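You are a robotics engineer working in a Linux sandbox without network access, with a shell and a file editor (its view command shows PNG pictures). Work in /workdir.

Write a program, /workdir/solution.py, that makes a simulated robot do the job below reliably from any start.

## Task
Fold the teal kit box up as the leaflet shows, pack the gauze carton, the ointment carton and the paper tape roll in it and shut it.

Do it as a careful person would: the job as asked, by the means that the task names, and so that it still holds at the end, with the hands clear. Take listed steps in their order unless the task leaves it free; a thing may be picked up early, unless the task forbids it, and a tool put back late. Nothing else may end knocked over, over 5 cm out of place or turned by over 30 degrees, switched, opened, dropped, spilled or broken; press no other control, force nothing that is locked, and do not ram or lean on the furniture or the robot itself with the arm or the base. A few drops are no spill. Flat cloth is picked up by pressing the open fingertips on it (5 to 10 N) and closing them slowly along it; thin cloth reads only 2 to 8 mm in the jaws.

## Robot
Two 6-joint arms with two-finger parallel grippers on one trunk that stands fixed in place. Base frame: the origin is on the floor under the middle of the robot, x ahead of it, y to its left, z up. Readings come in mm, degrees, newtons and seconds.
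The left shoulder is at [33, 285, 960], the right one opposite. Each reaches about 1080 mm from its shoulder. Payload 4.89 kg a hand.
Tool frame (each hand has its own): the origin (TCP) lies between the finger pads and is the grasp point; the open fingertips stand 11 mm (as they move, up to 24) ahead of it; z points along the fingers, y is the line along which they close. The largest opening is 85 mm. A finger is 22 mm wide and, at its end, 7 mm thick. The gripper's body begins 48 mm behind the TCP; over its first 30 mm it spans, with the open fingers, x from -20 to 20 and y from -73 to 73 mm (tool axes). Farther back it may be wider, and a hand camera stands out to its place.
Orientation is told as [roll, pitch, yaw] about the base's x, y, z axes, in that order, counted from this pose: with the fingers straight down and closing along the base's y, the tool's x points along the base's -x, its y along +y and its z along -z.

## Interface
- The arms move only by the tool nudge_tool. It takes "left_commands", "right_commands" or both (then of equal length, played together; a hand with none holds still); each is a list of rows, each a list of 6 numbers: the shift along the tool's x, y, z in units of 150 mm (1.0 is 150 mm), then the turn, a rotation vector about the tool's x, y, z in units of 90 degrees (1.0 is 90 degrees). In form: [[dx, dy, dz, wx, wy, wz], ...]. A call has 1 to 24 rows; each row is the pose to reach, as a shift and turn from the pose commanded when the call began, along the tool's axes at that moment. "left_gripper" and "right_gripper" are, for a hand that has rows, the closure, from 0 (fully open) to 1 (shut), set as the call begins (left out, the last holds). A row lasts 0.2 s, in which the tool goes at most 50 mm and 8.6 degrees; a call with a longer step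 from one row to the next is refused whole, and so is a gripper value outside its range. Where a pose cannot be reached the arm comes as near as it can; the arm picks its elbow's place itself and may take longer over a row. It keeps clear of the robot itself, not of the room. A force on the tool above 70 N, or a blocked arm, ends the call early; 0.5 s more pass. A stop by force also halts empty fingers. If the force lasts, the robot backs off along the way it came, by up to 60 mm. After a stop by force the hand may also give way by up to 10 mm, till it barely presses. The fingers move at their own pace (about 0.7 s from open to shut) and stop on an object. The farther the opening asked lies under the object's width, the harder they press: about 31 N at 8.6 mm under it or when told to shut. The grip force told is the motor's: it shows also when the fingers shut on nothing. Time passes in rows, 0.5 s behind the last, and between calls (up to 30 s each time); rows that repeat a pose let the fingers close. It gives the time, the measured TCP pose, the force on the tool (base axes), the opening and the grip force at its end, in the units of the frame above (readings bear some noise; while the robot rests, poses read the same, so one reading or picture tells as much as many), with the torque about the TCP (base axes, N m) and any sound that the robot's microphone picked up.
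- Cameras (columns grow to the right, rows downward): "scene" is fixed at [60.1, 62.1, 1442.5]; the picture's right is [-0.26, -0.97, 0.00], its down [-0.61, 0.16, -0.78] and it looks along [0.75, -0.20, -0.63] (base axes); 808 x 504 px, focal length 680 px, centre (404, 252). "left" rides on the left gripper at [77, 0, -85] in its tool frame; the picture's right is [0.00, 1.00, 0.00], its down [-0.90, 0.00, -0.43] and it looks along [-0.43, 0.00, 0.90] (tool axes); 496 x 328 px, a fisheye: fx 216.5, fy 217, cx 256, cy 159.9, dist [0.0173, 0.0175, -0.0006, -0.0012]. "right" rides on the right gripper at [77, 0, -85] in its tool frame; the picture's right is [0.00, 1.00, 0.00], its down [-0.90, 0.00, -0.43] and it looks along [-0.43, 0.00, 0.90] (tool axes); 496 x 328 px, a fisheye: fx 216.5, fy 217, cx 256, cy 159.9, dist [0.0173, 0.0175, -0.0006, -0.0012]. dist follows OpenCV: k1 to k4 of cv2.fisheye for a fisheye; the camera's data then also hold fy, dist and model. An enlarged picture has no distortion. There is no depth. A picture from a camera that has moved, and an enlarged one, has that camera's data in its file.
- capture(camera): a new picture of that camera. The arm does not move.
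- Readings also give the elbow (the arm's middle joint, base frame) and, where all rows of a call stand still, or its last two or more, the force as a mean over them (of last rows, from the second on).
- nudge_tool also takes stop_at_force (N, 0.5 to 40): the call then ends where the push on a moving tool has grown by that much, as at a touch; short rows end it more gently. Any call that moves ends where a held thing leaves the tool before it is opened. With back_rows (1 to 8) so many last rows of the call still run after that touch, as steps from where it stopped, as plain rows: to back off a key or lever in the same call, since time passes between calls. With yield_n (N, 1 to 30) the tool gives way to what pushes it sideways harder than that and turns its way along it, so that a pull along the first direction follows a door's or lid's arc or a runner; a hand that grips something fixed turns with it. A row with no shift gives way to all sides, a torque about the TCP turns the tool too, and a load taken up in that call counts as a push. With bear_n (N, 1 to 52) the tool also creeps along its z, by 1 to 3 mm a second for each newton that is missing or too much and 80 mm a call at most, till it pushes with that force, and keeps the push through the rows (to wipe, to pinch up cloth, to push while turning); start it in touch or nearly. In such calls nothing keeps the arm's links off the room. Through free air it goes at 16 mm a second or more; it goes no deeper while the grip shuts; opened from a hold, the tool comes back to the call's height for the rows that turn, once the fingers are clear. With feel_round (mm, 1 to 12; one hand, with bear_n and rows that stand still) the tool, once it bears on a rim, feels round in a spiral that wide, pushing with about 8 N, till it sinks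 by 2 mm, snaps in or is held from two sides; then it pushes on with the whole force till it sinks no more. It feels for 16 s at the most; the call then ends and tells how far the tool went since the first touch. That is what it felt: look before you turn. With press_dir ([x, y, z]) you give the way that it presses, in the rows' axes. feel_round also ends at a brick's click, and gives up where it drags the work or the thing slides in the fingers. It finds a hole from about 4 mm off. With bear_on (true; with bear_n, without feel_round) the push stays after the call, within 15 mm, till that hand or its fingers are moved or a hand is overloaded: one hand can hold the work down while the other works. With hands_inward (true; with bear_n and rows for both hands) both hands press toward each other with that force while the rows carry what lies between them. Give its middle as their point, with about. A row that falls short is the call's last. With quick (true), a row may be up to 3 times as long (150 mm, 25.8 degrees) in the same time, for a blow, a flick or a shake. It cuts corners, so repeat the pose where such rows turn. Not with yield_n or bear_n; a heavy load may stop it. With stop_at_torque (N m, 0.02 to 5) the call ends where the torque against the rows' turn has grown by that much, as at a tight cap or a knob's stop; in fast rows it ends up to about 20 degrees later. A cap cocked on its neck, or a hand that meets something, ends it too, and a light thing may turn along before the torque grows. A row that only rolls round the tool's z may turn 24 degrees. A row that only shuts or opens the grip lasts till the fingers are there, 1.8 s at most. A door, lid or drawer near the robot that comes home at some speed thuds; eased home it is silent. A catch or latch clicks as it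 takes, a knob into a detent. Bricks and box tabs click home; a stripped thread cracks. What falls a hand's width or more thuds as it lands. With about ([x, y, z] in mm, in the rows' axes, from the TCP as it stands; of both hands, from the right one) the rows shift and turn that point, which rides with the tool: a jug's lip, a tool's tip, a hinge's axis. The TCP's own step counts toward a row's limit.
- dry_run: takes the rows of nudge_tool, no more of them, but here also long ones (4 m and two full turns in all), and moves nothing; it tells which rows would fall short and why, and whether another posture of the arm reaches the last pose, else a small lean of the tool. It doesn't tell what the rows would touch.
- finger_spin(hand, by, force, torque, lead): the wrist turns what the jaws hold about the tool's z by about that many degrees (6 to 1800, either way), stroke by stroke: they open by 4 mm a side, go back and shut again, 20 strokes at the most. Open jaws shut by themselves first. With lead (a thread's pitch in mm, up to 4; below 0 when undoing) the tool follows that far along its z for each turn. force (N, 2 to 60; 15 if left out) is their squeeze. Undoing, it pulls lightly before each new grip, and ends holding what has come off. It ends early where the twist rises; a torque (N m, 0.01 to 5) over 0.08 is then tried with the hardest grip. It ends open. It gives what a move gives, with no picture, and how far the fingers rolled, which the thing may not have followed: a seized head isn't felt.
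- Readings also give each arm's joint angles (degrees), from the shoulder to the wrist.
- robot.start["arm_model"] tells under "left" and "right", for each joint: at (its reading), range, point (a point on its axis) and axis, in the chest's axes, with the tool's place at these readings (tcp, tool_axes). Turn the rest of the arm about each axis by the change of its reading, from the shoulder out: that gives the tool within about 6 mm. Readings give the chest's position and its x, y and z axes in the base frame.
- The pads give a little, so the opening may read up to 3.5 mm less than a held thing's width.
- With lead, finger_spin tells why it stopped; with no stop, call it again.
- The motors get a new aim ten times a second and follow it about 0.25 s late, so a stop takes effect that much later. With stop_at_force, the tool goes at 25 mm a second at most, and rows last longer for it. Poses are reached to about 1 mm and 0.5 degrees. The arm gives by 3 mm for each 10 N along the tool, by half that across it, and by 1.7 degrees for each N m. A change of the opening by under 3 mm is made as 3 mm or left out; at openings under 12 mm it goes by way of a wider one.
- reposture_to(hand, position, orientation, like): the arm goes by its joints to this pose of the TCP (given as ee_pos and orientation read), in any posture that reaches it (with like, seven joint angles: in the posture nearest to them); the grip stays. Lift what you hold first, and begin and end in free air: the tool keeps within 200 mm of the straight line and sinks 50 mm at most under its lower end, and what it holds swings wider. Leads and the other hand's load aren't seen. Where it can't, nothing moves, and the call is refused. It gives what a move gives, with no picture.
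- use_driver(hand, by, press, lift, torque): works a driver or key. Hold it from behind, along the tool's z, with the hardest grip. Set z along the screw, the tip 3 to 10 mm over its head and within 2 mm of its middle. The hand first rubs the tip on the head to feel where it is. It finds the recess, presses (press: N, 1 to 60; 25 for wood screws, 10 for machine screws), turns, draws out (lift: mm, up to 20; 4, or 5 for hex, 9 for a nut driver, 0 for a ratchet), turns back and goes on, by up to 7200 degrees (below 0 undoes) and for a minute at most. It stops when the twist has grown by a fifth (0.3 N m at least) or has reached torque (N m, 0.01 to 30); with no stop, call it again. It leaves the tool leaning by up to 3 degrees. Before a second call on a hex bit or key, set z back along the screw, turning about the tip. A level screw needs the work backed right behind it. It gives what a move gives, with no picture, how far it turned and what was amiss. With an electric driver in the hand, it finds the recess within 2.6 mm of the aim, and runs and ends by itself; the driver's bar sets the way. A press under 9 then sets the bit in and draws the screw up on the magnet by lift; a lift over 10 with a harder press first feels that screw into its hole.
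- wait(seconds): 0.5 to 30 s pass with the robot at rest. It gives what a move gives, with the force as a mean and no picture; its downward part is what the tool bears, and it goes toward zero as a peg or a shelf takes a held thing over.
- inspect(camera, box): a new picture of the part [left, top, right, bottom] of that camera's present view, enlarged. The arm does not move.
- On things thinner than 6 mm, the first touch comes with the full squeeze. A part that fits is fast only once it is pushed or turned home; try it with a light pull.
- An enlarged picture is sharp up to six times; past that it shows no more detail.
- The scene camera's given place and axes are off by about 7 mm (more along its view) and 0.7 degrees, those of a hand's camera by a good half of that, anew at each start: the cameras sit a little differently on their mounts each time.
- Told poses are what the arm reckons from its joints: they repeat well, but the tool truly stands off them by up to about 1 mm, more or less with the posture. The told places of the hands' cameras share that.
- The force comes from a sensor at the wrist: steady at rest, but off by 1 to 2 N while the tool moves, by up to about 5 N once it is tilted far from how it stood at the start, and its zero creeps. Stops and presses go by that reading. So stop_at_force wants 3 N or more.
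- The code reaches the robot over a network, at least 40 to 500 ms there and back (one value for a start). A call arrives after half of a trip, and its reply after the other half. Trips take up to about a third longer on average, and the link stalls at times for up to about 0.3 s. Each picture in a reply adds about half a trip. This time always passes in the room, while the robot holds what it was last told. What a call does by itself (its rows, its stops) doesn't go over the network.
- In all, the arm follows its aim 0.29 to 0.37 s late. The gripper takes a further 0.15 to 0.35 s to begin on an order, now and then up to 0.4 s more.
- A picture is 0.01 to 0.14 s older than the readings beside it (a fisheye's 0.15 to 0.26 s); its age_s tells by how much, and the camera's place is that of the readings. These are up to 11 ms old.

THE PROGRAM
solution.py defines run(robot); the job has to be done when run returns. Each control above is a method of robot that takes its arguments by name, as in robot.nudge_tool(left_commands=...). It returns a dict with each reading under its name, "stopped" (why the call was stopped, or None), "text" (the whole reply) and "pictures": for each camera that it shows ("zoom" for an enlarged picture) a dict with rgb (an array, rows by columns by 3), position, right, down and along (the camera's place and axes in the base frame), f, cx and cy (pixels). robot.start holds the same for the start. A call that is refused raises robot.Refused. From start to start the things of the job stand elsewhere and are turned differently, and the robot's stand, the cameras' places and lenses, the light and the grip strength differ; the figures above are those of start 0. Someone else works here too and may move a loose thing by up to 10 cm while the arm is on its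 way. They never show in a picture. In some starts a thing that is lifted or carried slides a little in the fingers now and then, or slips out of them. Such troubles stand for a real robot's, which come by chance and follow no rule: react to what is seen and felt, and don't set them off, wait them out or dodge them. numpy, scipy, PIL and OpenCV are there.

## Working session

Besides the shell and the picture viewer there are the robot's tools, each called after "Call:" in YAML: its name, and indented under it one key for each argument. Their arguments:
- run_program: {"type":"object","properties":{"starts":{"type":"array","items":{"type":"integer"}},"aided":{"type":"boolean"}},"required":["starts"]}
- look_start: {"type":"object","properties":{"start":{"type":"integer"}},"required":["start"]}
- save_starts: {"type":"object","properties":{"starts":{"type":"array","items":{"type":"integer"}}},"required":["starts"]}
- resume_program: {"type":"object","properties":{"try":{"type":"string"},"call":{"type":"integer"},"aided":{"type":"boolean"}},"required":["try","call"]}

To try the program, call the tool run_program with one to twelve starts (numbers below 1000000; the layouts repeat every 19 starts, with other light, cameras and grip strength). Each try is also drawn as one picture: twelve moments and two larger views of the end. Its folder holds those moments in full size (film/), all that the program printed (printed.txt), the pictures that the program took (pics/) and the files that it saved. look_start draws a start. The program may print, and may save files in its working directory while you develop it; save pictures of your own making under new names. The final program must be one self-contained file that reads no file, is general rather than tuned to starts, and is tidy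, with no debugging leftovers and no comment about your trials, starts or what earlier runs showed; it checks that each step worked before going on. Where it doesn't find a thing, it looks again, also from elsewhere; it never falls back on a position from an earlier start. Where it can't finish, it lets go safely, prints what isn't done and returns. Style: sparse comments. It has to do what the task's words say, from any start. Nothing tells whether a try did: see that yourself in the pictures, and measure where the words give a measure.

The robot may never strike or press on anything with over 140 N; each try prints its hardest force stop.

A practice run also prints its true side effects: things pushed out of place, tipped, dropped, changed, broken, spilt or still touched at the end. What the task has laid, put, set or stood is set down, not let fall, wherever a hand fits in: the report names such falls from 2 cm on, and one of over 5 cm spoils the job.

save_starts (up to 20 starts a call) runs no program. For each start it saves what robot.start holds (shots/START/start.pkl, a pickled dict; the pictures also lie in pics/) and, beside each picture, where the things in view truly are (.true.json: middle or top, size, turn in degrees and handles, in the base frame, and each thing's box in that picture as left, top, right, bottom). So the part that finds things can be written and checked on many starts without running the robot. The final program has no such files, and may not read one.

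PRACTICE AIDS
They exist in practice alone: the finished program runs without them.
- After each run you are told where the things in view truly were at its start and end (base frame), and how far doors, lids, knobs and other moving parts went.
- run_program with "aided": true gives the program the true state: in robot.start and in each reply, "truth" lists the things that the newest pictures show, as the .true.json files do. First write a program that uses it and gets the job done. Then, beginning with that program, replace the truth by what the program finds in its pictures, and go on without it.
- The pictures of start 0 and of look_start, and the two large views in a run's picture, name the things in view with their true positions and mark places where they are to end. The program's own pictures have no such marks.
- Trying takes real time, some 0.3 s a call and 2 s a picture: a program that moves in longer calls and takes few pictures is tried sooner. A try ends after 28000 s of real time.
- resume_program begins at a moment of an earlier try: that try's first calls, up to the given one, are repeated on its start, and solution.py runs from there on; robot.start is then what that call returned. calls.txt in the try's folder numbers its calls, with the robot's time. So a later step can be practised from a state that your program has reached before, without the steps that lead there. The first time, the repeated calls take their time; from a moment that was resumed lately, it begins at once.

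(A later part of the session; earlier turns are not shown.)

```bash
cd /workdir && cat sol/p1_geom.py sol/p4_room.py
```

```text
"""Folds the kit box up from its blank, packs it and shuts it.

Card can only be lifted from below, so the blank is worked with one side over the table's front edge.
Box axes: x toward that edge, y toward the lid, z up from the table; they are left-handed where the
blank lies the other way round. Lengths are in mm, angles in degrees, poses are 4 x 4 matrices.
"""
import contextlib
import itertools
import re

import cv2
import numpy as np
from scipy.spatial.transform import Rotation

X, Y, Z = np.eye(3)
DOWN = np.diag([-1.0, 1.0, -1.0])
HANDS = ('left', 'right')
OTHER = {'left': 'right', 'right': 'left'}


class Failed(Exception):
    """A step could not be done."""


class NoWay(Failed):
    """The arms cannot make a move."""


# ---------------------------------------------------------------- geometry

def rot(vector):
    return cv2.Rodrigues(np.radians(np.asarray(vector, float)))[0]


def rotvec(R):
    return np.degrees(Rotation.from_matrix(R).as_rotvec())


def frame(R=np.eye(3), p=(0, 0, 0)):
    T = np.eye(4)
    T[:3, :3], T[:3, 3] = R, p
    return T


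def apply(T, points):
    return np.asarray(points, float) @ T[:3, :3].T + T[:3, 3]


def shifted(T, by):
    return frame(T[:3, :3], T[:3, 3] + by)


def heading(v):
    return np.degrees(np.arctan2(v[1], v[0]))


def wrap(angle, period=360):
    return (angle + period / 2) % period - period / 2


def unit(v):
    return v / np.maximum(np.linalg.norm(v, axis=-1, keepdims=True), 1e-9)


def grid(*axes):
    return np.array(list(itertools.product(*axes)), float)


def span(first, last, step):
    return np.linspace(first, last, max(2, int(np.ceil(abs(last - first) / step)) + 1))


def blend(A, B, t):
    R = A[:3, :3] @ rot(t * rotvec(A[:3, :3].T @ B[:3, :3]))
    return frame(R, A[:3, 3] + t * (B[:3, 3] - A[:3, 3]))


def gap(A, B):
    """Distance and angle between two poses."""
    cos = (np.trace(A[:3, :3].T @ B[:3, :3]) - 1) / 2
    return np.linalg.norm(A[:3, 3] - B[:3, 3]), np.degrees(np.arccos(np.clip(cos, -1, 1)))


def block(T, low, high):
    """An obstacle: the pose of its middle and its half sizes."""
    low, high = np.asarray(low, float), np.asarray(high, float)
    return T @ frame(p=(low + high) / 2), (high - low) / 2


# ---------------------------------------------------------------- the box

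SKIN = 1.4  # half the card's thickness


def strip(y0, y1, x0, x1=None):
    x1 = x1 or x0
    return [(-x0, y0), (x0, y0), (x1, y1), (-x1, y1)]


def lay_out():
    """Panel name: (parent, outline in the flat blank, whose first edge is the crease)."""
    panels = {
        'base': (None, strip(-74, 74, 91.5)),
        'front': ('base', strip(-74, -122, 91.5)),
        'top': ('front', strip(-122, -129, 88)),
        'inner': ('top', strip(-129, -174, 88, 86)),
        'back': ('base', strip(74, 122, 91.5)),
        'lid': ('back', strip(122, 260, 87.2)),
        'flap': ('lid', strip(260, 300, 82, 71)),
    }
    for side, sign in (('near', 1), ('far', -1)):
        for name, parent, outline in (
                ('side', 'base', [(91.5, -70.7), (91.5, 70.7), (139.5, 70.7), (139.5, -70.7)]),
                ('front ear', side + ' side', [(94, -70.7), (137.5, -70.7), (137.5, -110), (128, -130), (94, -130)]),
                ('back ear', side + ' side', [(95, 70.7), (137.6, 70.7), (137.6, 106), (128, 126), (95, 126)]),
                ('wing', 'lid', [(87.2, 254), (87.2, 128.5), (96, 131.5), (104, 138), (115, 151), (127, 171),
                                 (127, 237.5)])):
            panels[f'{side} {name}'] = (parent, [(sign * x, y) for x, y in outline])
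    return panels


class Panel:
    def __init__(self, parent, outline):
        self.parent = parent
        self.corners = np.c_[np.array(outline, float), np.zeros(len(outline))]
        self.ends = np.roll(self.corners, -1, axis=0)
        normals = np.cross(unit(self.ends - self.corners), Z)
        self.normals = normals * np.sign(np.sum(normals * (self.corners - self.corners.mean(0)), 1))[:, None]
        self.limits = np.sum(self.normals * self.corners, 1)
        self.out = -self.normals[0]
        self.axis = np.cross(self.out, Z)
        self.length = np.ptp(self.corners @ self.out)
        self.low, self.high = self.corners.min(0) - SKIN * Z, self.corners.max(0) + SKIN * Z

    def holds(self, points, rim=0.0):
        return (points @ self.normals.T - self.limits).max(-1) < rim

    def bent(self, angle):
        R = rot(angle * self.axis)
        return frame(R, self.corners[0] - R @ self.corners[0])


PANELS = {name: Panel(*data) for name, data in lay_out().items()}
NAMES = list(PANELS)
FLOORS = ('base', 'back', 'lid')  # the panels that lie flat while the box is open
WALLS = [name for name in NAMES if name not in FLOORS]


def family(name):
    """A panel and all that hang on it."""
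    return [name] + [n for child in NAMES if PANELS[child].parent == name for n in family(child)]


def panel_frame(name, angles):
    """From flat coordinates to box axes."""
    panel = PANELS[name]
    return panel_frame(panel.parent, angles) @ panel.bent(angles.get(name, 0.0)) if panel.parent else frame(p=SKIN * Z)


def card(angles, names=NAMES):
    """Panels as obstacles, in box axes."""
    return [block(panel_frame(n, angles), PANELS[n].low, PANELS[n].high) for n in names]


def higher_than(level, blocks):
    return [(pose, half) for pose, half in blocks if pose[2, 3] + np.abs(pose[2, :3]) @ half > level]


def moved_blocks(T, blocks):
    return [(T @ pose, half) for pose, half in blocks]


class Box:
    def __init__(self, T, angles=None):
        self.T = T
        self.angles = dict.fromkeys(NAMES[1:], 0.0) | (angles or {})
        self.frames = {name: T @ panel_frame(name, self.angles) for name in NAMES}

    def moved(self, shift=(0, 0, 0), yaw=0.0, angles=None):
        return Box(frame(rot(yaw * Z) @ self.T[:3, :3], self.T[:3, 3] + shift), self.angles | (angles or {}))

    def mirrored(self):
        """The same box with its x reversed, so that near and far change names."""
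        swap = {'near': 'far', 'far': 'near'}
        return Box(self.T @ np.diag([-1, 1, 1, 1]),
                   {' '.join(swap.get(word, word) for word in name.split()): a for name, a in self.angles.items()})

    def corners(self, names=NAMES):
        return np.vstack([apply(self.frames[n], PANELS[n].corners) for n in names])


def in_room(T, poses):
    """Tool poses given in the axes T, which may be mirrored, as poses in the room."""
    return T @ np.asarray(poses) @ np.diag([1, np.sign(np.linalg.det(T)), 1, 1])


# ---------------------------------------------------------------- the room

def plane(T, xs, ys):
    """The points of a raster in the plane of T, by x and y."""
    return apply(T, grid(xs, ys, [0])).reshape(len(xs), len(ys), 3)


def darkening(views, T, xs, ys, width):
    """How steeply the table's plane darkens along x and y, as a mean over the views; teal does not count."""
    total, count = 0, 0.5
    for view in views:
        rgb = view.sample(plane(T, xs, ys))
        light = np.where(tealness(rgb) < 0.02, np.log(rgb[..., 0] + rgb[..., 1] + 10), np.nan)
        slope = -np.stack(np.gradient(cv2.GaussianBlur(light, (0, 0), width)), -1)
        size = np.linalg.norm(slope, axis=-1, keepdims=True)
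        total = total + np.nan_to_num(slope / (size + 0.04 / width))
        count = count + np.isfinite(size)
    return total / count ** 0.7


def strongest_line(views, T, xs, ys, turns=(0,), width=1):
    """The line across x at which the plane darkens most: its strength, and axes that have it as their y."""
    points, slope, best = grid(xs, ys), darkening(views, T, xs, ys, width).reshape(-1, 2), []
    for turn in turns:
        across, along = rot(turn * Z)[:2, :2].T
        score = np.maximum(slope @ across - np.abs(slope @ along), 0)
        sums = np.histogram(points @ across, xs - (xs[1] - xs[0]) / 2, weights=score)[0]
        sums = np.convolve(sums, [0.5, 1, 0.5], 'same')
        best.append((sums.max(), turn, xs[sums.argmax()]))
    strength, turn, distance = max(best)
    return strength, T @ frame(rot(turn * Z)) @ frame(p=distance * X)


def find_edge(box, views):
    """The table's axes: the origin on its front edge, x off that edge, y along it away from the robot."""
    lines = [strongest_line(views, box.T @ frame(np.diag([side, 1, 1]), 45 * Y), np.arange(60, 340, 4.0),
                            np.arange(-480, 480, 4.0), np.arange(-42, 42, 0.5)) for side in (1, -1)]
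    T = max(lines, key=lambda line: line[0])[1]
    T = strongest_line(views, T, np.arange(-24, 24.0), np.arange(-400, 400.0), np.arange(-2, 2, 0.1), 2)[1]
    return T @ np.diag([1, np.sign(T[:3, 1] @ T[:3, 3]), 1, 1])


def find_ends(T, views, things):
    """Where along the edge the table ends, beyond the points of the things on it."""
    ends = []
    for sign in (-1, 1):
        first = (sign * apply(np.linalg.inv(T), things)[:, 1]).max() + 15
        line = strongest_line(views, T @ frame(np.column_stack([sign * Y, -X, Z])),
                              np.arange(first, first + 360, 4.0), np.arange(20, 500, 4.0))[1]
        ends.append(apply(np.linalg.inv(T), line[:3, 3])[1])
    return ends


LEAFLET = (324, 420)  # up its slope and across
LEAFLET_LEAN = 35


def find_leaflet(T, views):
    """The leaflet's axes: the origin in the middle of its foot, x up its slope, z out of its face."""
    foot = strongest_line(views, T, np.arange(-460, -260, 3.0), np.arange(-360, 360, 3.0), np.arange(-6, 6, 0.5))[1]
    F = foot @ frame(rot([0, -90 - LEAFLET_LEAN, 0]) @ np.diag([1, 1, -1]))
    xs, ys, wide = np.arange(6, LEAFLET[0], 5.0), np.arange(-500, 500, 5.0), LEAFLET[1] // 5
    sides = darkening(views, F, xs, ys, 1)[..., 1].mean(0)
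    teal = np.mean([tealness(view.sample(plane(F, xs, ys))) > 0.08 for view in views], (0, 1))
    score = np.convolve(teal, np.ones(wide + 1), 'valid') / teal.sum() + sides[wide:] - sides[:-wide]
    return F @ frame(p=ys[score.argmax() + wide // 2] * Y)


GAUZE, OINTMENT, TAPE = 'gauze carton', 'ointment carton', 'paper tape roll'
SIZES = {GAUZE: (58, 55, 22), OINTMENT: (92, 28, 21), TAPE: (44, 44, 19)}


def item_block(name, pose, margin=0.0):
    half = np.array(SIZES[name]) * [0.5, 0.5, 1] + margin
    return block(pose, half * [-1, -1, 0], half)


def item_balls(name):
    """Balls that cover an item, in its own axes."""
    length, width, height = SIZES[name]
    if name == TAPE:
        return np.array([(*(13 * rot(turn * Z)[0, :2]), height / 2, 9.5) for turn in range(0, 360, 45)])
    spots = grid(span(10 - length / 2, length / 2 - 10, 14), span(10 - width / 2, width / 2 - 10, 14), [height / 2])
    return np.c_[spots, np.full(len(spots), 10.5)]


def ring_mean(image, inner, outer, step):
    axis = step * np.arange(-int(outer / step), int(outer / step) + 1)
    radius = np.hypot(*np.meshgrid(axis, axis))
    kernel = ((radius >= inner) & (radius <= outer)).astype(np.float32)
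    known = cv2.filter2D(np.isfinite(image).astype(np.float32), -1, kernel)
    total = cv2.filter2D(np.nan_to_num(image).astype(np.float32), -1, kernel)
    return np.where(known > 0.8 * kernel.sum(), total / np.maximum(known, 1), np.nan)


def tints(rgb, ground):
    """Logarithms of red, green and blue against the usual colour of the ground."""
    ground = ground[np.isfinite(ground[..., 0])]
    plain = ground[tealness(ground) < 0.05]
    usual = np.median(plain if len(plain) > 10 else np.vstack([ground, [120, 105, 85]]), 0)
    return np.moveaxis(np.log((rgb + 8) / (usual + 8)), -1, 0)


def likeness(name, rgb, step):
    """How much each place of a top view looks like the middle of this item; about 1 where it is."""
    r, g, b = tints(rgb, rgb)
    if name == TAPE:
        hole, ring, around = (ring_mean(b + r, *radii, step) for radii in ((0, 10), (14.5, 20.5), (25, 31)))
        return np.minimum(0.6 * (ring - hole), 1.25 * (ring - around) + 0.5)
    blue, red = np.clip(np.array([b - g - 0.45 * (g - r) - 0.17, r - g - 0.06 - np.maximum(g - b, 0)]) / 0.12, 0, 1)
    middle = ring_mean(blue - red, 0, 26, step) if name == GAUZE else ring_mean(red, 0, 18, step)
    return middle - ring_mean(np.nan_to_num(blue if name == GAUZE else red), 55, 75, step)


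def spot_item(name, views, T, xs, ys, most=1):
    """The likeliest place of an item on the plane of T, and how sure that is. What few views show counts less."""
    points = plane(T, xs, ys)
    maps = np.array([likeness(name, view.sample(points + SIZES[name][2] * Z), xs[1] - xs[0]) for view in views])
    score = np.nansum(np.clip(maps, -0.2, most), 0) / (np.isfinite(maps).sum(0) + 0.15 * len(views) + 0.01)
    return points.reshape(-1, 3)[score.argmax()], score.max()


def fit_carton(name, views, place):
    """The pose at which the carton's silhouette stands out best from its ground."""
    length, width, height = SIZES[name]
    rim = np.array([row for s in (-0.5, 0.5) for t in np.linspace(-0.42, 0.42, 12)
                    for row in ((t * length, s * width, 0, 0, 2 * s, 0), (s * length, t * width, 0, 2 * s, 0, 0))])
    around = place + 70 * np.array([rot(turn * Z)[0] for turn in range(0, 360, 6)])
    grounds = [(view, view.sample(around)) for view in views if view.shows(view.project(around)).sum() > 15]

    def contrast(view, ground, points):
        rgb = view.sample(points)
        r, g, b = tints(rgb, ground)
        return np.minimum(np.abs(r - g) + np.abs(b - g) + np.maximum(b, 0), 0.35) * (tealness(rgb) < 0.12)

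    yaw, passes = 0, ((range(0, 180, 6), 40, 4, 4), (range(-6, 7, 2), 5, 1, 2), (range(-2, 3), 1, 0.5, 1.2))
    for turns, radius, step, band in passes:
        places, best = place + grid(*[span(-radius, radius, step)] * 2, [0]), []
        for turn in turns:
            R = rot((yaw + turn) * Z)
            points, normals, score = rim[:, :3] @ R.T, rim[:, 3:] @ R.T, np.zeros(len(places))
            for view, ground in grounds:
                facing = (dot(normals, view.eye() - place - points) > 0)[:, None]
                inner = points + np.where(facing, band * (Z - 0.5 * normals), height * Z - band * normals)
                outer = points + np.where(facing, 0, height * Z) + band * normals
                score += np.nansum(contrast(view, ground, places[:, None] + inner)
                                   - contrast(view, ground, places[:, None] + outer), 1)
            best.append((score.max(), yaw + turn, tuple(places[score.argmax()])))
        _, yaw, place = max(best)
        place = np.array(place)
    return frame(rot(yaw * Z), place)


def find_item(name, views, T, xs, ys):
    """The pose of an item on the plane of T, or None."""
    place, sure = spot_item(name, views, T, xs, ys)
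    if sure < 0.2:
        return None
    if name == TAPE:
        return frame(p=spot_item(name, views, frame(p=place), *[np.arange(-42, 43.0)] * 2, most=5)[0])
    return fit_carton(name, views, place)
```

```bash
cd /workdir && cat sol/p3_view.py
```

```text
# ---------------------------------------------------------------- pictures

class View:
    """A picture with its camera. Mount is the frame in which that camera's error is constant;
    balls (x, y, z, radius) cover the robot."""

    def __init__(self, camera, picture, mount, errors, balls):
        self.camera, self.errors = camera, errors
        self.rgb = cv2.GaussianBlur(picture['rgb'].astype(np.float32), (0, 0), 0.8)
        self.told = frame(np.column_stack([picture[k] for k in ('right', 'down', 'along')]), picture['position'])
        self.mount = frame(mount, picture['position'])
        self.focal = np.array([picture['f'], picture.get('fy', picture['f'])])
        self.centre = np.array([picture['cx'], picture['cy']]) - 0.5
        self.fisheye = picture['dist'] if picture.get('model') == 'fisheye' else None
        self.size = np.array(self.rgb.shape[1::-1])
        self.pixels = np.stack(np.meshgrid(*(np.arange(1.5, n, 4) for n in self.size)), -1)
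        self.clear = ~self.covered(balls)

    def covered(self, balls):
        """A coarse mask of what these balls hide."""
        offsets = balls[:, :3] - self.eye()
        sines = balls[:, 3] / np.linalg.norm(offsets, axis=1)
        outside = sines < 0.7
        return (self.rays(self.pixels) @ unit(offsets[outside]).T > np.sqrt(1 - sines[outside] ** 2)).any(-1)

    def pose(self, error=None):
        error = self.errors[self.camera] if error is None else error
        return self.mount @ frame(rot(error[3:6]), error[:3]) @ np.linalg.inv(self.mount) @ self.told

    def eye(self):
        return self.pose()[:3, 3]

    def project(self, points, error=None):
        T = self.pose(error)
        P = (np.asarray(points, float) - T[:3, 3]) @ T[:3, :3]
        if self.fisheye is None:
            return self.centre + self.focal * P[..., :2] / np.maximum(P[..., 2:], 1)
        off = np.arctan2(np.hypot(P[..., :1], P[..., 1:2]), P[..., 2:])
        return self.centre + self.focal * unit(P[..., :2]) * off * np.polyval([*self.fisheye[::-1], 1], off ** 2)

    def rays(self, pixels):
        m = (pixels - self.centre) / self.focal
        if self.fisheye is None:
            rays = np.concatenate([m, np.ones_like(m[..., :1])], -1)
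        else:
            off = radius = np.linalg.norm(m, axis=-1, keepdims=True)
            for _ in range(4):
                off = radius / np.polyval([*self.fisheye[::-1], 1], off ** 2)
            rays = np.concatenate([unit(m) * np.sin(off), np.cos(off)], -1)
        return unit(rays) @ self.pose()[:3, :3].T

    def on_plane(self, pixels, height):
        rays, eye = self.rays(pixels), self.eye()
        return eye + rays * (height - eye[2]) / np.minimum(rays[..., 2:], -1e-3)

    def inside(self, pixels):
        inside = ((pixels > 3) & (pixels < self.size - 4)).all(-1)
        if self.fisheye is not None:
            inside &= np.linalg.norm(pixels - self.centre, axis=-1) < 1.08 * self.focal[0]
        return inside

    def shows(self, pixels):
        cells = (np.clip(pixels, 0, self.size - 4) // 4).astype(int)
        return self.inside(pixels) & self.clear[cells[..., 1], cells[..., 0]]

    def sample(self, points):
        """The colours at points of the room; NaN where they are out of sight."""
        pixels = self.project(points)
        return np.where(self.shows(pixels)[..., None], self.colours(pixels), np.nan)

    def colours(self, pixels):
        flat = pixels.reshape(-1, 2).astype(np.float32)
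        rows = np.resize(flat, (len(flat) // 1024 + 1, 1024, 2))
        found = cv2.remap(self.rgb, rows, None, cv2.INTER_LINEAR).reshape(-1, 3)[:len(flat)]
        return found.reshape(pixels.shape[:-1] + (3,))


def tealness(rgb):
    r, g, b = np.moveaxis(rgb, -1, 0)
    return (g - r - 1.5 * np.maximum(b - 1.2 * g, 0)) / (g + r + 25)


def rim_samples():
    """Points along the panels' outlines: panel index, place, outward direction, and whether it is a cut."""
    rows = []
    for index, panel in enumerate(PANELS.values()):
        for a, b, normal in zip(panel.corners, panel.ends, panel.normals):
            count = int(np.linalg.norm(b - a) / 5)
            for t in (np.arange(1, count) / count):
                p = a + t * (b - a)
                on_tab = NAMES[index] == 'inner' and normal[1] < -0.9 and 31 < abs(p[0]) < 70
                if not on_tab:
                    rows.append((index, p, normal, not any(o.holds(p + 0.5 * normal) for o in PANELS.values())))
    return [np.array(column) for column in zip(*rows)]


def face_samples():
    flat = grid(np.arange(-132, 140, 24), np.arange(-165, 300, 20), [0])
    rows = [(index, p) for index, panel in enumerate(PANELS.values()) for p in flat[panel.holds(flat, -2)]]
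    return [np.array(column) for column in zip(*rows)]


RIM_PANEL, RIM_POINT, RIM_OUT, RIM_CUT = rim_samples()
FACE_PANEL, FACE_POINT = face_samples()


def placed(box, panels, points):
    frames = np.array(list(box.frames.values()))[panels]
    return np.einsum('nij,nj->ni', frames[:, :3, :3], points) + frames[:, :3, 3]


def first_hit(box, eye, rays):
    """How far each ray goes till it meets the card."""
    nearest = np.full(len(rays), np.inf)
    for name, F in box.frames.items():
        start, along = (eye - F[:3, 3]) @ F[:3, :3], rays @ F[:3, :3]
        far = -start[2] / np.where(np.abs(along[:, 2]) < 1e-6, 1e-6, along[:, 2])
        hit = (far > 0) & PANELS[name].holds(start + far[:, None] * along, 0.5)
        nearest = np.where(hit, np.minimum(nearest, far), nearest)
    return nearest


def outline(box, view, names=NAMES):
    """The rim samples at which a teal face should end in this view, with their pixels and pixel normals."""
    eye = view.eye()
    chosen = np.isin(RIM_PANEL, [NAMES.index(n) for n in names])
    panels, flat, out, cut = RIM_PANEL[chosen], RIM_POINT[chosen], RIM_OUT[chosen], RIM_CUT[chosen]
    middle = placed(box, panels, flat)
    facing = dot(placed(box, panels, flat + Z) - middle, unit(eye - middle))
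    lift = SKIN * np.sign(facing)[:, None] * Z
    P = placed(box, panels, flat + lift)
    pixels, along, beyond, across = view.project(
        [P] + [placed(box, panels, flat + d) for d in (lift + np.cross(out, Z), lift + out, -lift)])
    normals = unit(along - pixels)[:, ::-1] * [1, -1]
    scale = dot(beyond - pixels, normals)
    normals *= np.sign(scale)[:, None]
    within = placed(box, panels, flat + lift - 2.5 * out) - eye
    seen = first_hit(box, eye, unit(within)) > np.linalg.norm(within, axis=1) - 2
    ends = np.isinf(first_hit(box, eye, view.rays(pixels + 4 * normals)))
    ends |= cut & (dot(across - pixels, normals) > 2)
    good = view.shows(pixels) & seen & ends & (np.abs(facing) > 0.12)
    return panels[good], (flat + lift)[good], pixels[good], normals[good]


def teal_ends(view, pixels, normals, reach):
    """Along each normal, where teal gives way to something else; NaN where it does not."""
    steps = np.arange(-reach - 3, reach + 3.1, 0.5)
    rgb = view.colours(pixels[:, None] + steps[:, None] * normals[:, None])
    teal, green = tealness(rgb), rgb[..., 1] - rgb[..., 0]
    fall = green[:, 2:-6] - green[:, 6:-2]
    before, fall, after = fall[:, :-2], fall[:, 1:-1], fall[:, 2:]
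    inner, outer, steps = teal[:, :-10], teal[:, 10:], steps[5:-5]
    edge = (inner > 0.1) & (outer < 0.65 * inner) & (fall > 4) & (fall >= before) & (fall >= after)
    best = np.arange(len(pixels)), (edge * fall / (1 + (steps / reach) ** 2)).argmax(1)
    finer = 0.25 * (after - before) / np.maximum(2 * fall - before - after, 1e-3)
    return np.where(edge, steps + finer, np.nan)[best]


def fit_box(box, views, hinges=(), reaches=(8, 5, 3, 2, 1.5), cameras=(), height=1e-3):
    """Fits the box's place, hinges and the named cameras' errors to the teal outline. Hinges and height tell how
    unsure these are; reaches are in mm. Gives the box and the standard deviations of x, y, yaw and the hinges."""
    hinges, cameras = dict(hinges), list(cameras)
    errors, expected = views[0].errors, box.angles
    first_error = 4 + len(hinges)
    prior = np.array([30, 30, 10, height, *hinges.values()]
                     + [v for c in cameras for v in ([8] * 3 + [0.7] * 3 if c == 'scene' else [4] * 3 + [0.4] * 3)])

    def state(x):
        moved = box.moved((x[0], x[1], x[3]), x[2], {h: box.angles[h] + a for h, a in zip(hinges, x[4:])})
        return moved, {c: errors[c] + e for c, e in zip(cameras, x[first_error:].reshape(-1, 6))}

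    for reach in reaches:
        matches = []
        for view in views:
            panels, flat, pixels, normals = outline(box, view)
            if len(panels) > 5:
                size = np.linalg.norm(placed(box, panels, flat) - view.eye(), axis=1) / view.focal[0]
                found = teal_ends(view, pixels, normals, np.clip(reach / np.median(size), 2.5, 40))
                ok = np.isfinite(found)
                matches.append((view, panels[ok], flat[ok], normals[ok], (dot(pixels, normals) + found)[ok], size[ok]))
        if sum(len(m[1]) for m in matches) < 20:
            return box, prior[np.r_[:3, 4:first_error]]

        def misfit(x):
            moved, tried = state(x)
            return np.concatenate([
                (dot(view.project(placed(moved, panels, flat), tried.get(view.camera)), normals) - at) * size
                for view, panels, flat, normals, at, size in matches])

        r = misfit(0 * prior)
        J = np.column_stack([(misfit(0.01 * e) - r) / 0.01 for e in np.eye(len(prior))])
        noise = np.hypot(1.0, np.concatenate([m[5] for m in matches]))
        offset = np.r_[np.zeros(4), [box.angles[h] - expected[h] for h in hinges], *(errors[c] for c in cameras)]
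        x = 0 * prior
        for _ in range(6):
            w = 1 / (1 + ((r + J @ x) / (0.4 * reach * noise)) ** 2) ** 2 / noise ** 2
            H = J.T @ (w[:, None] * J) + np.diag(prior ** -2)
            x = -np.linalg.solve(H, J.T @ (w * r) + offset / prior ** 2)
        box, tried = state(x)
        errors.update(tried)
    return box, np.sqrt(np.diag(np.linalg.inv(H)))[np.r_[:3, 4:first_error]]


def support(box, views, names=NAMES, reach=1.5):
    """How many of the outline's samples find their edge, and how many there are."""
    found = total = 0
    for view in views:
        panels, flat, pixels, normals = outline(box, view, names)
        if len(panels):
            size = np.median(np.linalg.norm(placed(box, panels, flat) - view.eye(), axis=1)) / view.focal[0]
            found += np.isfinite(teal_ends(view, pixels, normals, max(reach / size, 1.5))).sum()
            total += len(panels)
    return found, total


def likeliest(box, views, guesses):
    """The box as it is, or with guessed angles at which clearly more of its outline is found."""
    def merit(tried):
        found, total = support(tried, views, reach=2.5)
        return found - 0.6 * (total - found) + 6 * (tried is box)

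    return max((box, *(box.moved(angles=guess) for guess in guesses)), key=merit) if guesses else box


def sweep(name, angles):
    return [{name: angle} for angle in angles]


def search_box(box, views, radius, yaws):
    """The place near this box at which most of its faces fall on teal."""
    shifts = grid(*[span(-radius, radius, 12)] * 2, [0])
    best = []
    for yaw in yaws:
        points = placed(box.moved(yaw=yaw), FACE_PANEL, FACE_POINT) + shifts[:, None]
        score = 0
        for view in views:
            score += np.nan_to_num(np.clip(tealness(view.sample(points)), -0.05, 0.2), nan=0.08).sum(1)
        best.append((score.max(), yaw, tuple(shifts[score.argmax()])))
    _, yaw, shift = max(best)
    return box.moved(shift, yaw)


def teal_patch(view, height):
    """The middle of the largest teal patch, taken to lie on the table, or None."""
    mask = cv2.morphologyEx((tealness(view.rgb) > 0.17).astype(np.uint8), cv2.MORPH_OPEN, np.ones((5, 5), np.uint8))
    count, labels, stats, _ = cv2.connectedComponentsWithStats(mask)
    if count < 2:
        return None
    pixels = np.argwhere(labels == 1 + stats[1:, cv2.CC_STAT_AREA].argmax())[::7, ::-1]
    return np.median(view.on_plane(pixels.astype(float), height), axis=0)
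```

```bash
cd /workdir && cat sol/p6_ways.py
```

```text
# ---------------------------------------------------------------- choosing among ways to do a move

NEVER = 1e3


def strain(room, comfort):
    return np.where(room < 0, NEVER, 10 * np.clip(1 - room / comfort, 0, 1) ** 2)


class Ways:
    """Ways for one hand to do a move. Make turns a choice into the stages of a path, in the work's axes;
    the last entry of a choice is its cost. The gripper keeps off the blocks; its pads may meet the touched.
    In so many last poses, the work rides along."""

    def __init__(self, make, choices, blocks=(), touched=(), opening=0.0, load=(), riding=0):
        self.make, self.opening, self.load, self.blocks = make, opening, load, list(blocks)
        paths = np.array([np.concatenate(make(*choice[:-1])) for choice in choices])
        grip = np.array([*gripper_balls(opening), *load])
        balls = carried(paths[:, :paths.shape[1] - riding], grip)
        costs = (np.array([choice[-1] for choice in choices], float)
                 + strain(clearance(balls, grip[:, 3], blocks).min(1), 6) / 2
                 + strain(clearance(balls[..., PADS:, :], grip[PADS:, 3], touched).min(1), 10) / 2)
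        good = np.flatnonzero(costs < NEVER / 2)
        self.choices, self.costs = [choices[k][:-1] for k in good], costs[good]
        ends = np.cumsum([len(stage) for stage in make(*choices[0][:-1])]) - 1
        self.paths = paths[good][:, np.union1d(ends, np.linspace(0, ends[-1], 7).round().astype(int))]

    def shun(self, choices):
        self.costs = self.costs + [4 * choices.count(choice) for choice in self.choices]

    def rated(self, hand, T, walls, keep):
        """The best of them for this hand: their costs, their choices, and the arm's balls on the way."""
        poses = in_room(T, self.paths)
        q = joints(hand, poses)
        slack = np.minimum(q - JOINT_LOW, JOINT_HIGH - q).min((1, 2), initial=NEVER)
        costs = self.costs + strain(slack, 20) + NEVER * (np.abs(np.diff(q[..., 5])) > 150).any(1)
        tall = [b for b in moved_blocks(T, self.blocks) if b[0][2, 3] > T[2, 3] + 70]
        left, good = [k for k in np.argsort(costs) if costs[k] < NEVER], []
        while left and len(good) < keep / 2:
            batch, left = left[:keep], left[keep:]
            arm = Posture(hand, poses[batch], self.opening, self.load)
            costs[batch] += (strain(arm.own_room().min(1), 40) + strain(arm.room(walls).min(1), 25)
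                             + strain(arm.room(tall, arm.gripper).min(1), 25))
            good += [k for k in batch if costs[k] < NEVER]
        good.sort(key=costs.__getitem__)
        arm = Posture(hand, poses[good], self.opening, self.load)
        return costs[good], [self.choices[k] for k in good], arm.balls[:, :, PADS - 2:], arm.shy_radii[PADS - 2:]


def choose(T, walls, worker, helper=None, hands=HANDS, keep=80):
    """The cost of the easiest way to do a move, the working hand, and the choices for it and the helping hand."""
    best = (NEVER, None, None, None)
    for hand in hands:
        costs, choices, balls, radii = worker.rated(hand, T, walls, keep)
        if not choices or costs[0] >= best[0]:
            continue
        if helper is None:
            idle = Posture(OTHER[hand], rest_pose(OTHER[hand], walls), WIDEST)
            other_costs, other_choices = np.zeros(1), [None]
            others, other_radii = idle.balls[None, None], idle.shy_radii + 12
        else:
            other_costs, other_choices, others, other_radii = helper.rated(OTHER[hand], T, walls, 3 * keep)
        for cost, choice, arm in zip(costs, choices, balls):
            count = np.searchsorted(other_costs, best[0] - cost - 0.3)
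            if count == 0:
                break
            gaps = np.full(count, 500.0)
            for pose in arm:
                near = np.flatnonzero(gaps > 0)
                gaps[near] = np.minimum(gaps[near], ball_gaps(pose, radii, others[near], other_radii).min(1))
            totals = cost + other_costs[:count] + strain(gaps - 4, 30)
            if totals.min() < best[0]:
                best = (totals.min(), hand, choice, other_choices[totals.argmin()])
    return best


# ---------------------------------------------------------------- the moves, in box axes

EDGE = 46.0  # where the table's edge runs under the box
TABLE_TOP = [block(np.eye(4), (-600, -900, -30), (EDGE, 900, 0))]
WALL_TOP = 50.8
PRELOAD = 5.0  # a finger that is sent this far into the card presses with about 15 N
FINGER = grid((-11, 11), (-7, 7), np.arange(-30, 0.1))  # the edges of the shut fingers, from the middle of their tip
SPINS = range(0, 360, 30)


def tilt(spin, lean_x=0.0, lean_y=0.0):
    """Fingers down, the camera to -x at spin 0; the wrist leans toward +x and +y."""
    return rot([-lean_y, lean_x, 0]) @ rot(spin * Z) @ DOWN


def tool(point, R, anchor=(0, 0, 24)):
    return frame(R, np.asarray(point, float) - R @ anchor)


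def standing(point, R):
    """Shut fingers that stand on a level face at this point."""
    return tool(np.asarray(point, float) - (FINGER @ R[2]).min() * Z, R)


def touching(name, angles, R, spot):
    """Shut fingers that touch a panel's outer face, their tip behind this spot of it."""
    F = panel_frame(name, angles)
    points = FINGER @ R.T @ F[:3, :3]
    reach = points[PANELS[name].holds(points + spot), 2].max()
    return tool(apply(F, spot - (SKIN + reach) * Z), R)


def raised(pose, height):
    return frame(pose[:3, :3], [*pose[:2, 3], height])


def swept(angles, name, last):
    """All panels as obstacles, one of them on its way to this angle."""
    still = [n for n in NAMES if n not in family(name)]
    moving = [b for a in span(angles[name], last, 30) for b in card(angles | {name: a}, family(name))]
    return card(angles, still) + moving


def beside(angles, name):
    """The table and the panels that stay still while this one is folded."""
    return TABLE_TOP + card(angles, [n for n in NAMES if n not in family(name) + [PANELS[name].parent]])


def leans(most, step=10):
    steps = np.arange(-most, most + 1, step)
    return [(x, y) for x in steps for y in steps if np.hypot(x, y) <= most + 1]


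def press_ways(spots, blocks, most=30, strokes=(np.eye(4),)):
    """A shut finger comes down on one of the spots (x, y, z, cost), and may drag the card by these motions.
    Stages: above, touching, dragging."""
    def make(x, y, z, spin, lean_x, lean_y):
        pose = standing((x, y, z), tilt(spin, lean_x, lean_y))
        return [raised(pose, 115)], [pose], [stroke @ pose for stroke in strokes]

    choices = [(x, y, z, spin, *lean, cost + np.hypot(*lean) / 20)
               for x, y, z, cost in spots for spin in SPINS for lean in leans(most, most / 2)]
    return Ways(make, choices, higher_than(spots[0][2] + 6, blocks), TABLE_TOP, riding=len(strokes))


def look_ways(target, distance, most=30):
    """The hand's camera gets the target into the clear part of its picture."""
    focus = np.array([77, 0, -85]) + distance * unit(np.array([-0.1, 0, 1]))

    def make(spin, lean_x, lean_y):
        return [[tool(target, tilt(spin, lean_x, lean_y), focus)]]

    return Ways(make, [(spin, *lean, np.hypot(*lean) / 20) for spin in SPINS for lean in leans(most, most / 2)])


def on_card(*spots):
    return [(x, y, 2 * SKIN, cost) for x, y, cost in spots]


def flip_ways(angles, name, bend, y):
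    """A finger takes a side or a wing from below and folds it over. Stages: above, in, up, back, out."""
    panel = PANELS[name]
    out = panel.out
    flat = angles[name] < 45
    first = angles[name] - 18 if not flat else -12 if out[0] > 0 else np.degrees(np.arcsin(29 / panel.length))
    spot = panel.corners[0] * X + (panel.length - 12) * out + y * Y

    def make(spin, lean, sideways):
        def at(angle):
            R = rot(out[0] * (lean - np.interp(angle, (75, 165), (0, 25))) * Y) @ tilt(spin, 0, sideways)
            return touching(name, angles | {name: angle}, R, spot)

        start, back = at(first), [at(a) for a in span(bend - 10, 55, 20)]
        outside = shifted(start, (38 if flat else 8) * out)
        return ([raised(outside, 115)], [outside], [start], [at(a) for a in span(first, bend, 12)[1:]], back,
                [raised(back[-1], 115)])

    usual = 45 if out[0] > 0 else 35
    choices = [(spin, lean, sideways, abs(wrap(spin, 180)) / 25 + abs(lean - usual) / 5 + abs(sideways) / 20)
               for spin in SPINS for lean in (usual - 8, usual, usual + 8) for sideways in (-30, -15, 0, 15, 30)]
    return Ways(make, choices, beside(angles, name))


def seesaw_ways(angles, name, bend, y):
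    """Both open fingertips rock the blank over the table's edge, so that its far side rises.
    Stages: above, down on the card, tilted, flat again, out."""
    pivot, anchor = EDGE * X, (0, 0, tip_lead(WIDEST))

    def make(spin, sideways):
        R = tilt(spin, 0, sideways)
        corner = 11 * np.sin(np.radians(abs(sideways)))

        def rocked(angle, depth):
            on = tool((EDGE - 13, y, 2 * SKIN + corner), R, anchor)
            return shifted(frame(rot(angle * Y), pivot) @ frame(p=-pivot) @ on, -depth * Z)

        return ([rocked(0, -90)], [rocked(0, -25), rocked(0, 3)],
                [rocked(7, 3), rocked(14, 3)], [rocked(7, 4), rocked(-2, 8)], [rocked(0, -20), rocked(0, -100)])

    choices = [(spin, sideways, abs(sideways) / 8) for spin in (90, 270) for sideways in (-20, -10, 0, 10, 20)]
    tall = [b for b in swept(angles, name, bend) if b[0][2, 3] > 8]
    return Ways(make, choices, tall, opening=WIDEST)


def ear_ways(angles, name, bend):
    """An upright finger sweeps an ear round into the tray. That tilts the side outward, so on its way out
    the finger presses the ear down. Stages as for a side."""
    panel = PANELS[name]
    x, y = np.sign(panel.corners[0, :2])

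    def make(spin, lean_x, lean_y):
        R = tilt(spin, lean_x, lean_y)

        def at(angle):
            return touching(name, angles | {name: angle}, R, np.array([102 * x, 108 * y, 0]))

        first = angles[name] - 25
        start, back = at(first), [at(a) for a in span(bend - 10, 60, 20)]
        on_top = tool((62 * x, 68.5 * y, 45.5 + 9 * abs(R[0, 2])), R)
        return ([raised(start, 115)], [start], [start], [at(a) for a in span(first, bend, 15)[1:]], back,
                [raised(back[-1], 95), raised(on_top, 95), shifted(on_top, 8 * Z), *[on_top] * 4, raised(on_top, 115)])

    choices = [(spin, *lean, np.hypot(*lean) / 12) for spin in SPINS for lean in leans(20)]
    return Ways(make, choices, beside(angles, name), card(angles, [panel.parent]))


def lift_ways(angles, name, bend):
    """A finger that lies nearly level lifts a wall or the flap by its overhanging end. Stages as for a side."""
    panel = PANELS[name]
    spot = np.array([64, 284, 0]) if name == 'flap' else np.array([76, 74 * panel.out[1], 0]) + 26 * panel.out

    def make(spin, lean, sideways):
        def at(angle):
            return touching(name, angles | {name: angle}, rot(sideways * Z) @ tilt(spin, lean), spot)

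        start, back = at(min(angles[name], 60) - 16), [at(a) for a in span(bend - 10, 10, 20)]
        outside, off = shifted(start, 60 * X), shifted(back[-1], 70 * X)
        return ([raised(outside, 115)], [outside], [start], [at(a) for a in span(angles[name] - 10, bend, 12)], back,
                [off, raised(off, 115)])

    beside_wing, spins = name == 'back', range(0, 360, 90 if name == 'front' else 180)
    choices = [(spin, lean, turn, (spin != 180) + abs(lean - 64) / 5 + abs(turn) / 8)
               for spin in spins for lean in (52, 60, 68, 76) for turn in (-24, -12, 0, 12, 24)
               if not beside_wing or (lean >= 60 and turn <= 0)]
    return Ways(make, choices, beside(angles, name))


def lower_ways(angles):
    """A finger lays the raised lid flat again. Stages: above, down."""
    def make(spin, lean_x, lean_y):
        way = [standing(apply(panel_frame('lid', {'back': a}), (0, 220, SKIN)), tilt(spin, lean_x, lean_y))
               for a in np.linspace(angles['back'] + angles['lid'] + 15, 0, 8)]
        return [shifted(way[0], 40 * Z)], way

    choices = [(spin, *lean, np.hypot(*lean) / 20) for spin in SPINS for lean in leans(30, 15) if lean[1] <= 0]
    return Ways(make, choices, card(angles, ['near side', 'far side']))


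def top_ways(angles):
    """A shut finger pushes the front wall up and bends its upper part over the ears. Stages as for a side."""
    front, top, inner = (angles[name] for name in family('front'))
    states = [(a, top, inner) for a in np.linspace(front - 14, 90, 6)]
    states += [(90, a, a / 8) for a in range(12, 97, 12) if a > top] + [(90, 97, 25)]

    def make(spin, lean_x, lean_y):
        def at(state):
            spot = np.interp(sum(state), (45, 90), (-152, -161)) * Y
            return touching('inner', dict(zip(family('front'), state)), tilt(spin, lean_x, lean_y), spot)

        start, back = at(states[0]), [at(state) for state in ((90, 80, 10), (75, 60, 10), (45, 50, 5))]
        outside = shifted(start, -35 * Y)
        return [raised(outside, 115)], [outside], [start], [at(s) for s in states[1:]], back, [raised(back[-1], 115)]

    choices = [(spin, lean_x, lean_y, abs(lean_x) / 8 + abs(lean_y + 20) / 10)
               for spin in SPINS for lean_x in (-20, -10, 0, 10, 20) for lean_y in (-30, -20, -10)]
    return Ways(make, choices, beside(angles, 'front'))


ROLL_OPENING = 40.0
# Opening, y and height while the inner wall goes down. A fingertip that has to slide down a slope would curl.
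# The pinch rises with the wall as its tabs ride over the base, and then draws them down into their slots.
ROLL_ARC = ((40, -57.5, 42), (40, -58.5, 39), (36, -60.5, 33), (31, -63, 27), (27, -64.5, 19), (27, -64, 6),
            (18, -67.5, 9.5), (0, -70.5, 12), (0, -72, 13), (0, -70.5, 4))


def roll_ways(angles):
    """The half open gripper takes the bent wall between its fingers. One sets it upright and backs it, the other
    brings the inner wall down. Stages: above, upright, down, out."""
    def make(spin, lean_x):
        def at(y, z, lean=0.0, off=0):
            return tool((0, y, z + 11 * np.sin(np.radians(abs(lean_x)))), rot(lean * X) @ tilt(spin, lean_x),
                        (0, off if spin == 0 else -off, tip_lead(ROLL_OPENING)))

        upright = [PANELS['front'].bent(a - 90) @ at(-77, 42, np.clip(a - 42, 0, 24), -ROLL_OPENING / 2)
                   for a in np.linspace(min(angles['front'], 60), 90, 6)]
        outside = shifted(upright[0], -40 * upright[0][:3, 2])
        down = [at(y, z) for _, y, z in ROLL_ARC]
        return [raised(outside, 130)], [outside, *upright], down, [at(-69, 7), at(-69, 90)]

    choices = [(spin, lean, abs(lean) / 4) for spin in (0, 180) for lean in (-20, -10, 0, 10, 20)]
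    return Ways(make, choices, beside(angles, 'front'), opening=ROLL_OPENING)


FRONT_FINGER = grid((-11, 11), (0,), np.arange(-30, 0.1, 2))
FRONT_FINGER = np.vstack([FRONT_FINGER + d * Y for d in (-3.5, 3.5)])


def shut_ways(angles):
    """From the near side, one finger of the open gripper swings the lid over, while the other comes to lie
    behind the back wall and keeps it upright. Stages: above, in, up, over, flap in, down, home, out."""
    def make(spin, lean, turn):
        side = 1 if spin == 180 else -1
        tip = np.array([0, 46 * side, tip_lead(WIDEST)])

        def at(wall, lid, x, roll, behind=None):
            R = rot(-roll * X) @ rot(turn * Z) @ tilt(spin, lean)
            F = panel_frame('lid', {'back': wall, 'lid': lid})
            pusher, backer = ((FRONT_FINGER - d * tip * Y) @ R.T + x * X for d in (0, 2))
            point = apply(F, [x, 122, -SKIN - (pusher[pusher[:, 0] < 88.6] @ F[:3, 2]).max()])
            along = 80
            if behind is not None:
                along = (75.4 + behind - backer[backer[:, 0] < 92, 1].min() - point[1]) / F[1, 1]
            return tool(point + along * F[:3, 1], R, tip)

        def rising(total):
            x, roll = np.interp(total, (20, 70), (74, 70)), np.interp(total, (0, 90), (20, 45))
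            return at(0.62 * total, 0.38 * total, x, roll)

        def lowering(lid, behind=0):
            return at(90, lid, 70, min(45, 105 - lid), behind)

        start = at(-3, 0, 74, 20)
        outside = shifted(start, 60 * X)
        return ([raised(outside, 115)], [outside, start], [rising(t) for t in range(0, 121, 8)],
                [rising(128), rising(136), lowering(52, 4), lowering(56, 1), lowering(62)],
                [lowering(a) for a in (61, 60, 66, 72, 78)], [lowering(a) for a in range(80, 93, 2)],
                [shifted(lowering(92), 70 * Z)])

    choices = [(spin, lean, turn, (spin == 0) + abs(lean - 60) / 2 + abs(turn) / 2)
               for spin in (0, 180) for lean in (55, 60, 65) for turn in (0,)]
    return Ways(make, choices, TABLE_TOP + card(angles, ['near side']), opening=WIDEST)


def guide_ways(angles):
    """A shut finger holds the tray by the top of its front wall and guides the flap in behind it.
    Stages: above, holding, leaning back, upright again, out."""
    def make(x, spin, lean_x):
        def at(lean, y=-63, up=0):
            R = rot(lean * X) @ tilt(spin, lean_x)
            height = WALL_TOP + (75.4 + y) * np.tan(np.radians(lean)) + 7 * np.sin(np.radians(abs(lean_x)))
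            return tool((x, y, height + up), R, (-11, 0, 24))

        return ([at(5, up=60)], [at(5)], [at(15), at(30), at(40)], [at(20), at(5)], [at(5, -72, 6), at(5, -110, 60)])

    choices = [(x, 90, lean, abs(x) / 10 + abs(lean) / 3) for x in (-20, 0) for lean in (-20, -10, 0, 10)]
    raised_lid = [b for total in (90, 104)
                  for b in card(angles | {'back': 0.62 * total, 'lid': 0.38 * total}, family('lid'))]
    return Ways(make, choices, raised_lid)


def carry_ways(motions):
    """The gripper takes the tray by its front wall and slides it by these motions. Stages: above, down, along."""
    def make(spin, lean):
        pose = standing((0, -70.5, 15), tilt(spin, lean))
        return [raised(pose, 115)], [pose], [motion @ pose for motion in motions]

    return Ways(make, [(spin, lean, abs(lean) / 6) for spin in (0, 180) for lean in (-30, -15, 0, 15, 30)], opening=35)


def push_ways(distance):
    """A finger pushes the shut box onto the table. Stages: above, down, along, off."""
    def make(spin, lean):
        R = tilt(spin, lean)
        pose = shifted(standing((93, 0, 14), R), -(FINGER @ R[0]).min() * X)
        outside = shifted(pose, 15 * X)
        return [raised(outside, 115)], [outside], [shifted(pose, -distance * X)], [shifted(outside, -distance * X)]

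    return Ways(make, [(spin, lean, abs(lean - 10) / 10) for spin in (0, 90, 180, 270) for lean in (5, 15, 30)])


def pull_ways(name, shift):
    """A finger reaches out along x for an item's top and drags it by this shift; the farther it gets, the less
    the item tips. Stages: above, touching, along."""
    _, width, height = SIZES[name]

    def make(share, spin, lean_x, lean_y):
        pose = standing((share * width, 0, height), tilt(spin, lean_x, lean_y))
        return [shifted(pose, 70 * Z - 50 * X)], [pose], [shifted(pose, shift)]

    choices = [(share, spin, x, y, np.hypot(x, y) / 20 + 100 * (0.3 - share) ** 2)
               for share in (0.3, 0.15, 0, -0.15, -0.3) for spin in SPINS
               for x in (0, -15, -30, -45, -60, -70) for y in (-15, 0, 15)]
    return Ways(make, choices, [block(np.eye(4), (-600, -600, -30), (600, 600, 0))])


class Grasp:
    """How an item is held: across its width or its length, the fingers leaning about the line they close along."""

    def __init__(self, name, turn, lean):
        length, width, self.height = SIZES[name]
        self.name, self.turn, self.lean = name, turn, lean
        self.width = length if turn else width
        lead = tip_lead(self.width)
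        sin, cos = np.sin(np.radians(abs(lean))), np.cos(np.radians(lean))
        self.tool = tool((0, 0, 3 + 7 * cos + 11 * sin), tilt(0, lean), (0, 0, lead - 7))
        balls = item_balls(name)
        self.load = np.c_[apply(np.linalg.inv(frame(rot(turn * Z)) @ self.tool), balls[:, :3]), balls[:, 3]]

    def ways(self, places, blocks, opening, load=()):
        """To the item at one of the places (x, y, z, yaw, cost), in the item's own axes.
        Stages: a pose that has it in view, down, up."""
        def make(x, y, z, yaw):
            pose = frame(rot((yaw + self.turn) * Z), (x, y, z)) @ self.tool
            above = shifted(pose, (75 - z) * Z)
            return ([above if len(load) else shifted(pose, 35 * Z - 70 * pose[:3, 2])],
                    [shifted(pose, 40 * Z), shifted(pose, 20 * Z), pose], [above])

        return Ways(make, places, blocks, opening=opening, load=load)

    def taking(self, blocks, narrow):
        """The jaws must not shut on a wall. They turn a carton that lies askew between them, which takes room."""
        opening, balls = self.width + 14 if narrow else WIDEST if self.name != TAPE else 75.0, item_balls(self.name)
        pads = np.vstack([gripper_balls(width)[:PADS] for width in span(self.width, opening, 12)])

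        def cost(yaw, half):
            if clearance(carried(frame(rot((yaw + half + self.turn) * Z)) @ self.tool, pads), pads[:, 3], blocks) < 0:
                return NEVER
            cramped = clearance(apply(frame(rot(yaw * Z)), balls[:, :3]), balls[:, 3], blocks) < 3
            return 0 if self.name == TAPE or yaw == 0 else abs(yaw) / 3 * (1 + 2 * cramped)

        askew = {GAUZE: (0, -12, 12), OINTMENT: (0, -15, 15, -30, 30, -42, 42), TAPE: range(0, 180, 20)}[self.name]
        askew = askew[:3] if narrow and self.name != TAPE else askew
        return self.ways([(0, 0, 0, yaw + half, cost(yaw, half)) for yaw in askew for half in (0, 180)],
                         blocks, opening)

    def putting(self, places, blocks):
        return self.ways(places, blocks, self.width + 8, self.load)


def grasps(name):
    return [Grasp(name, turn, lean) for lean in (0, -15, 15, -30, 30, -42, 42, -52, 52)
            for turn in ((0, 90) if name == GAUZE else (0,))]
```

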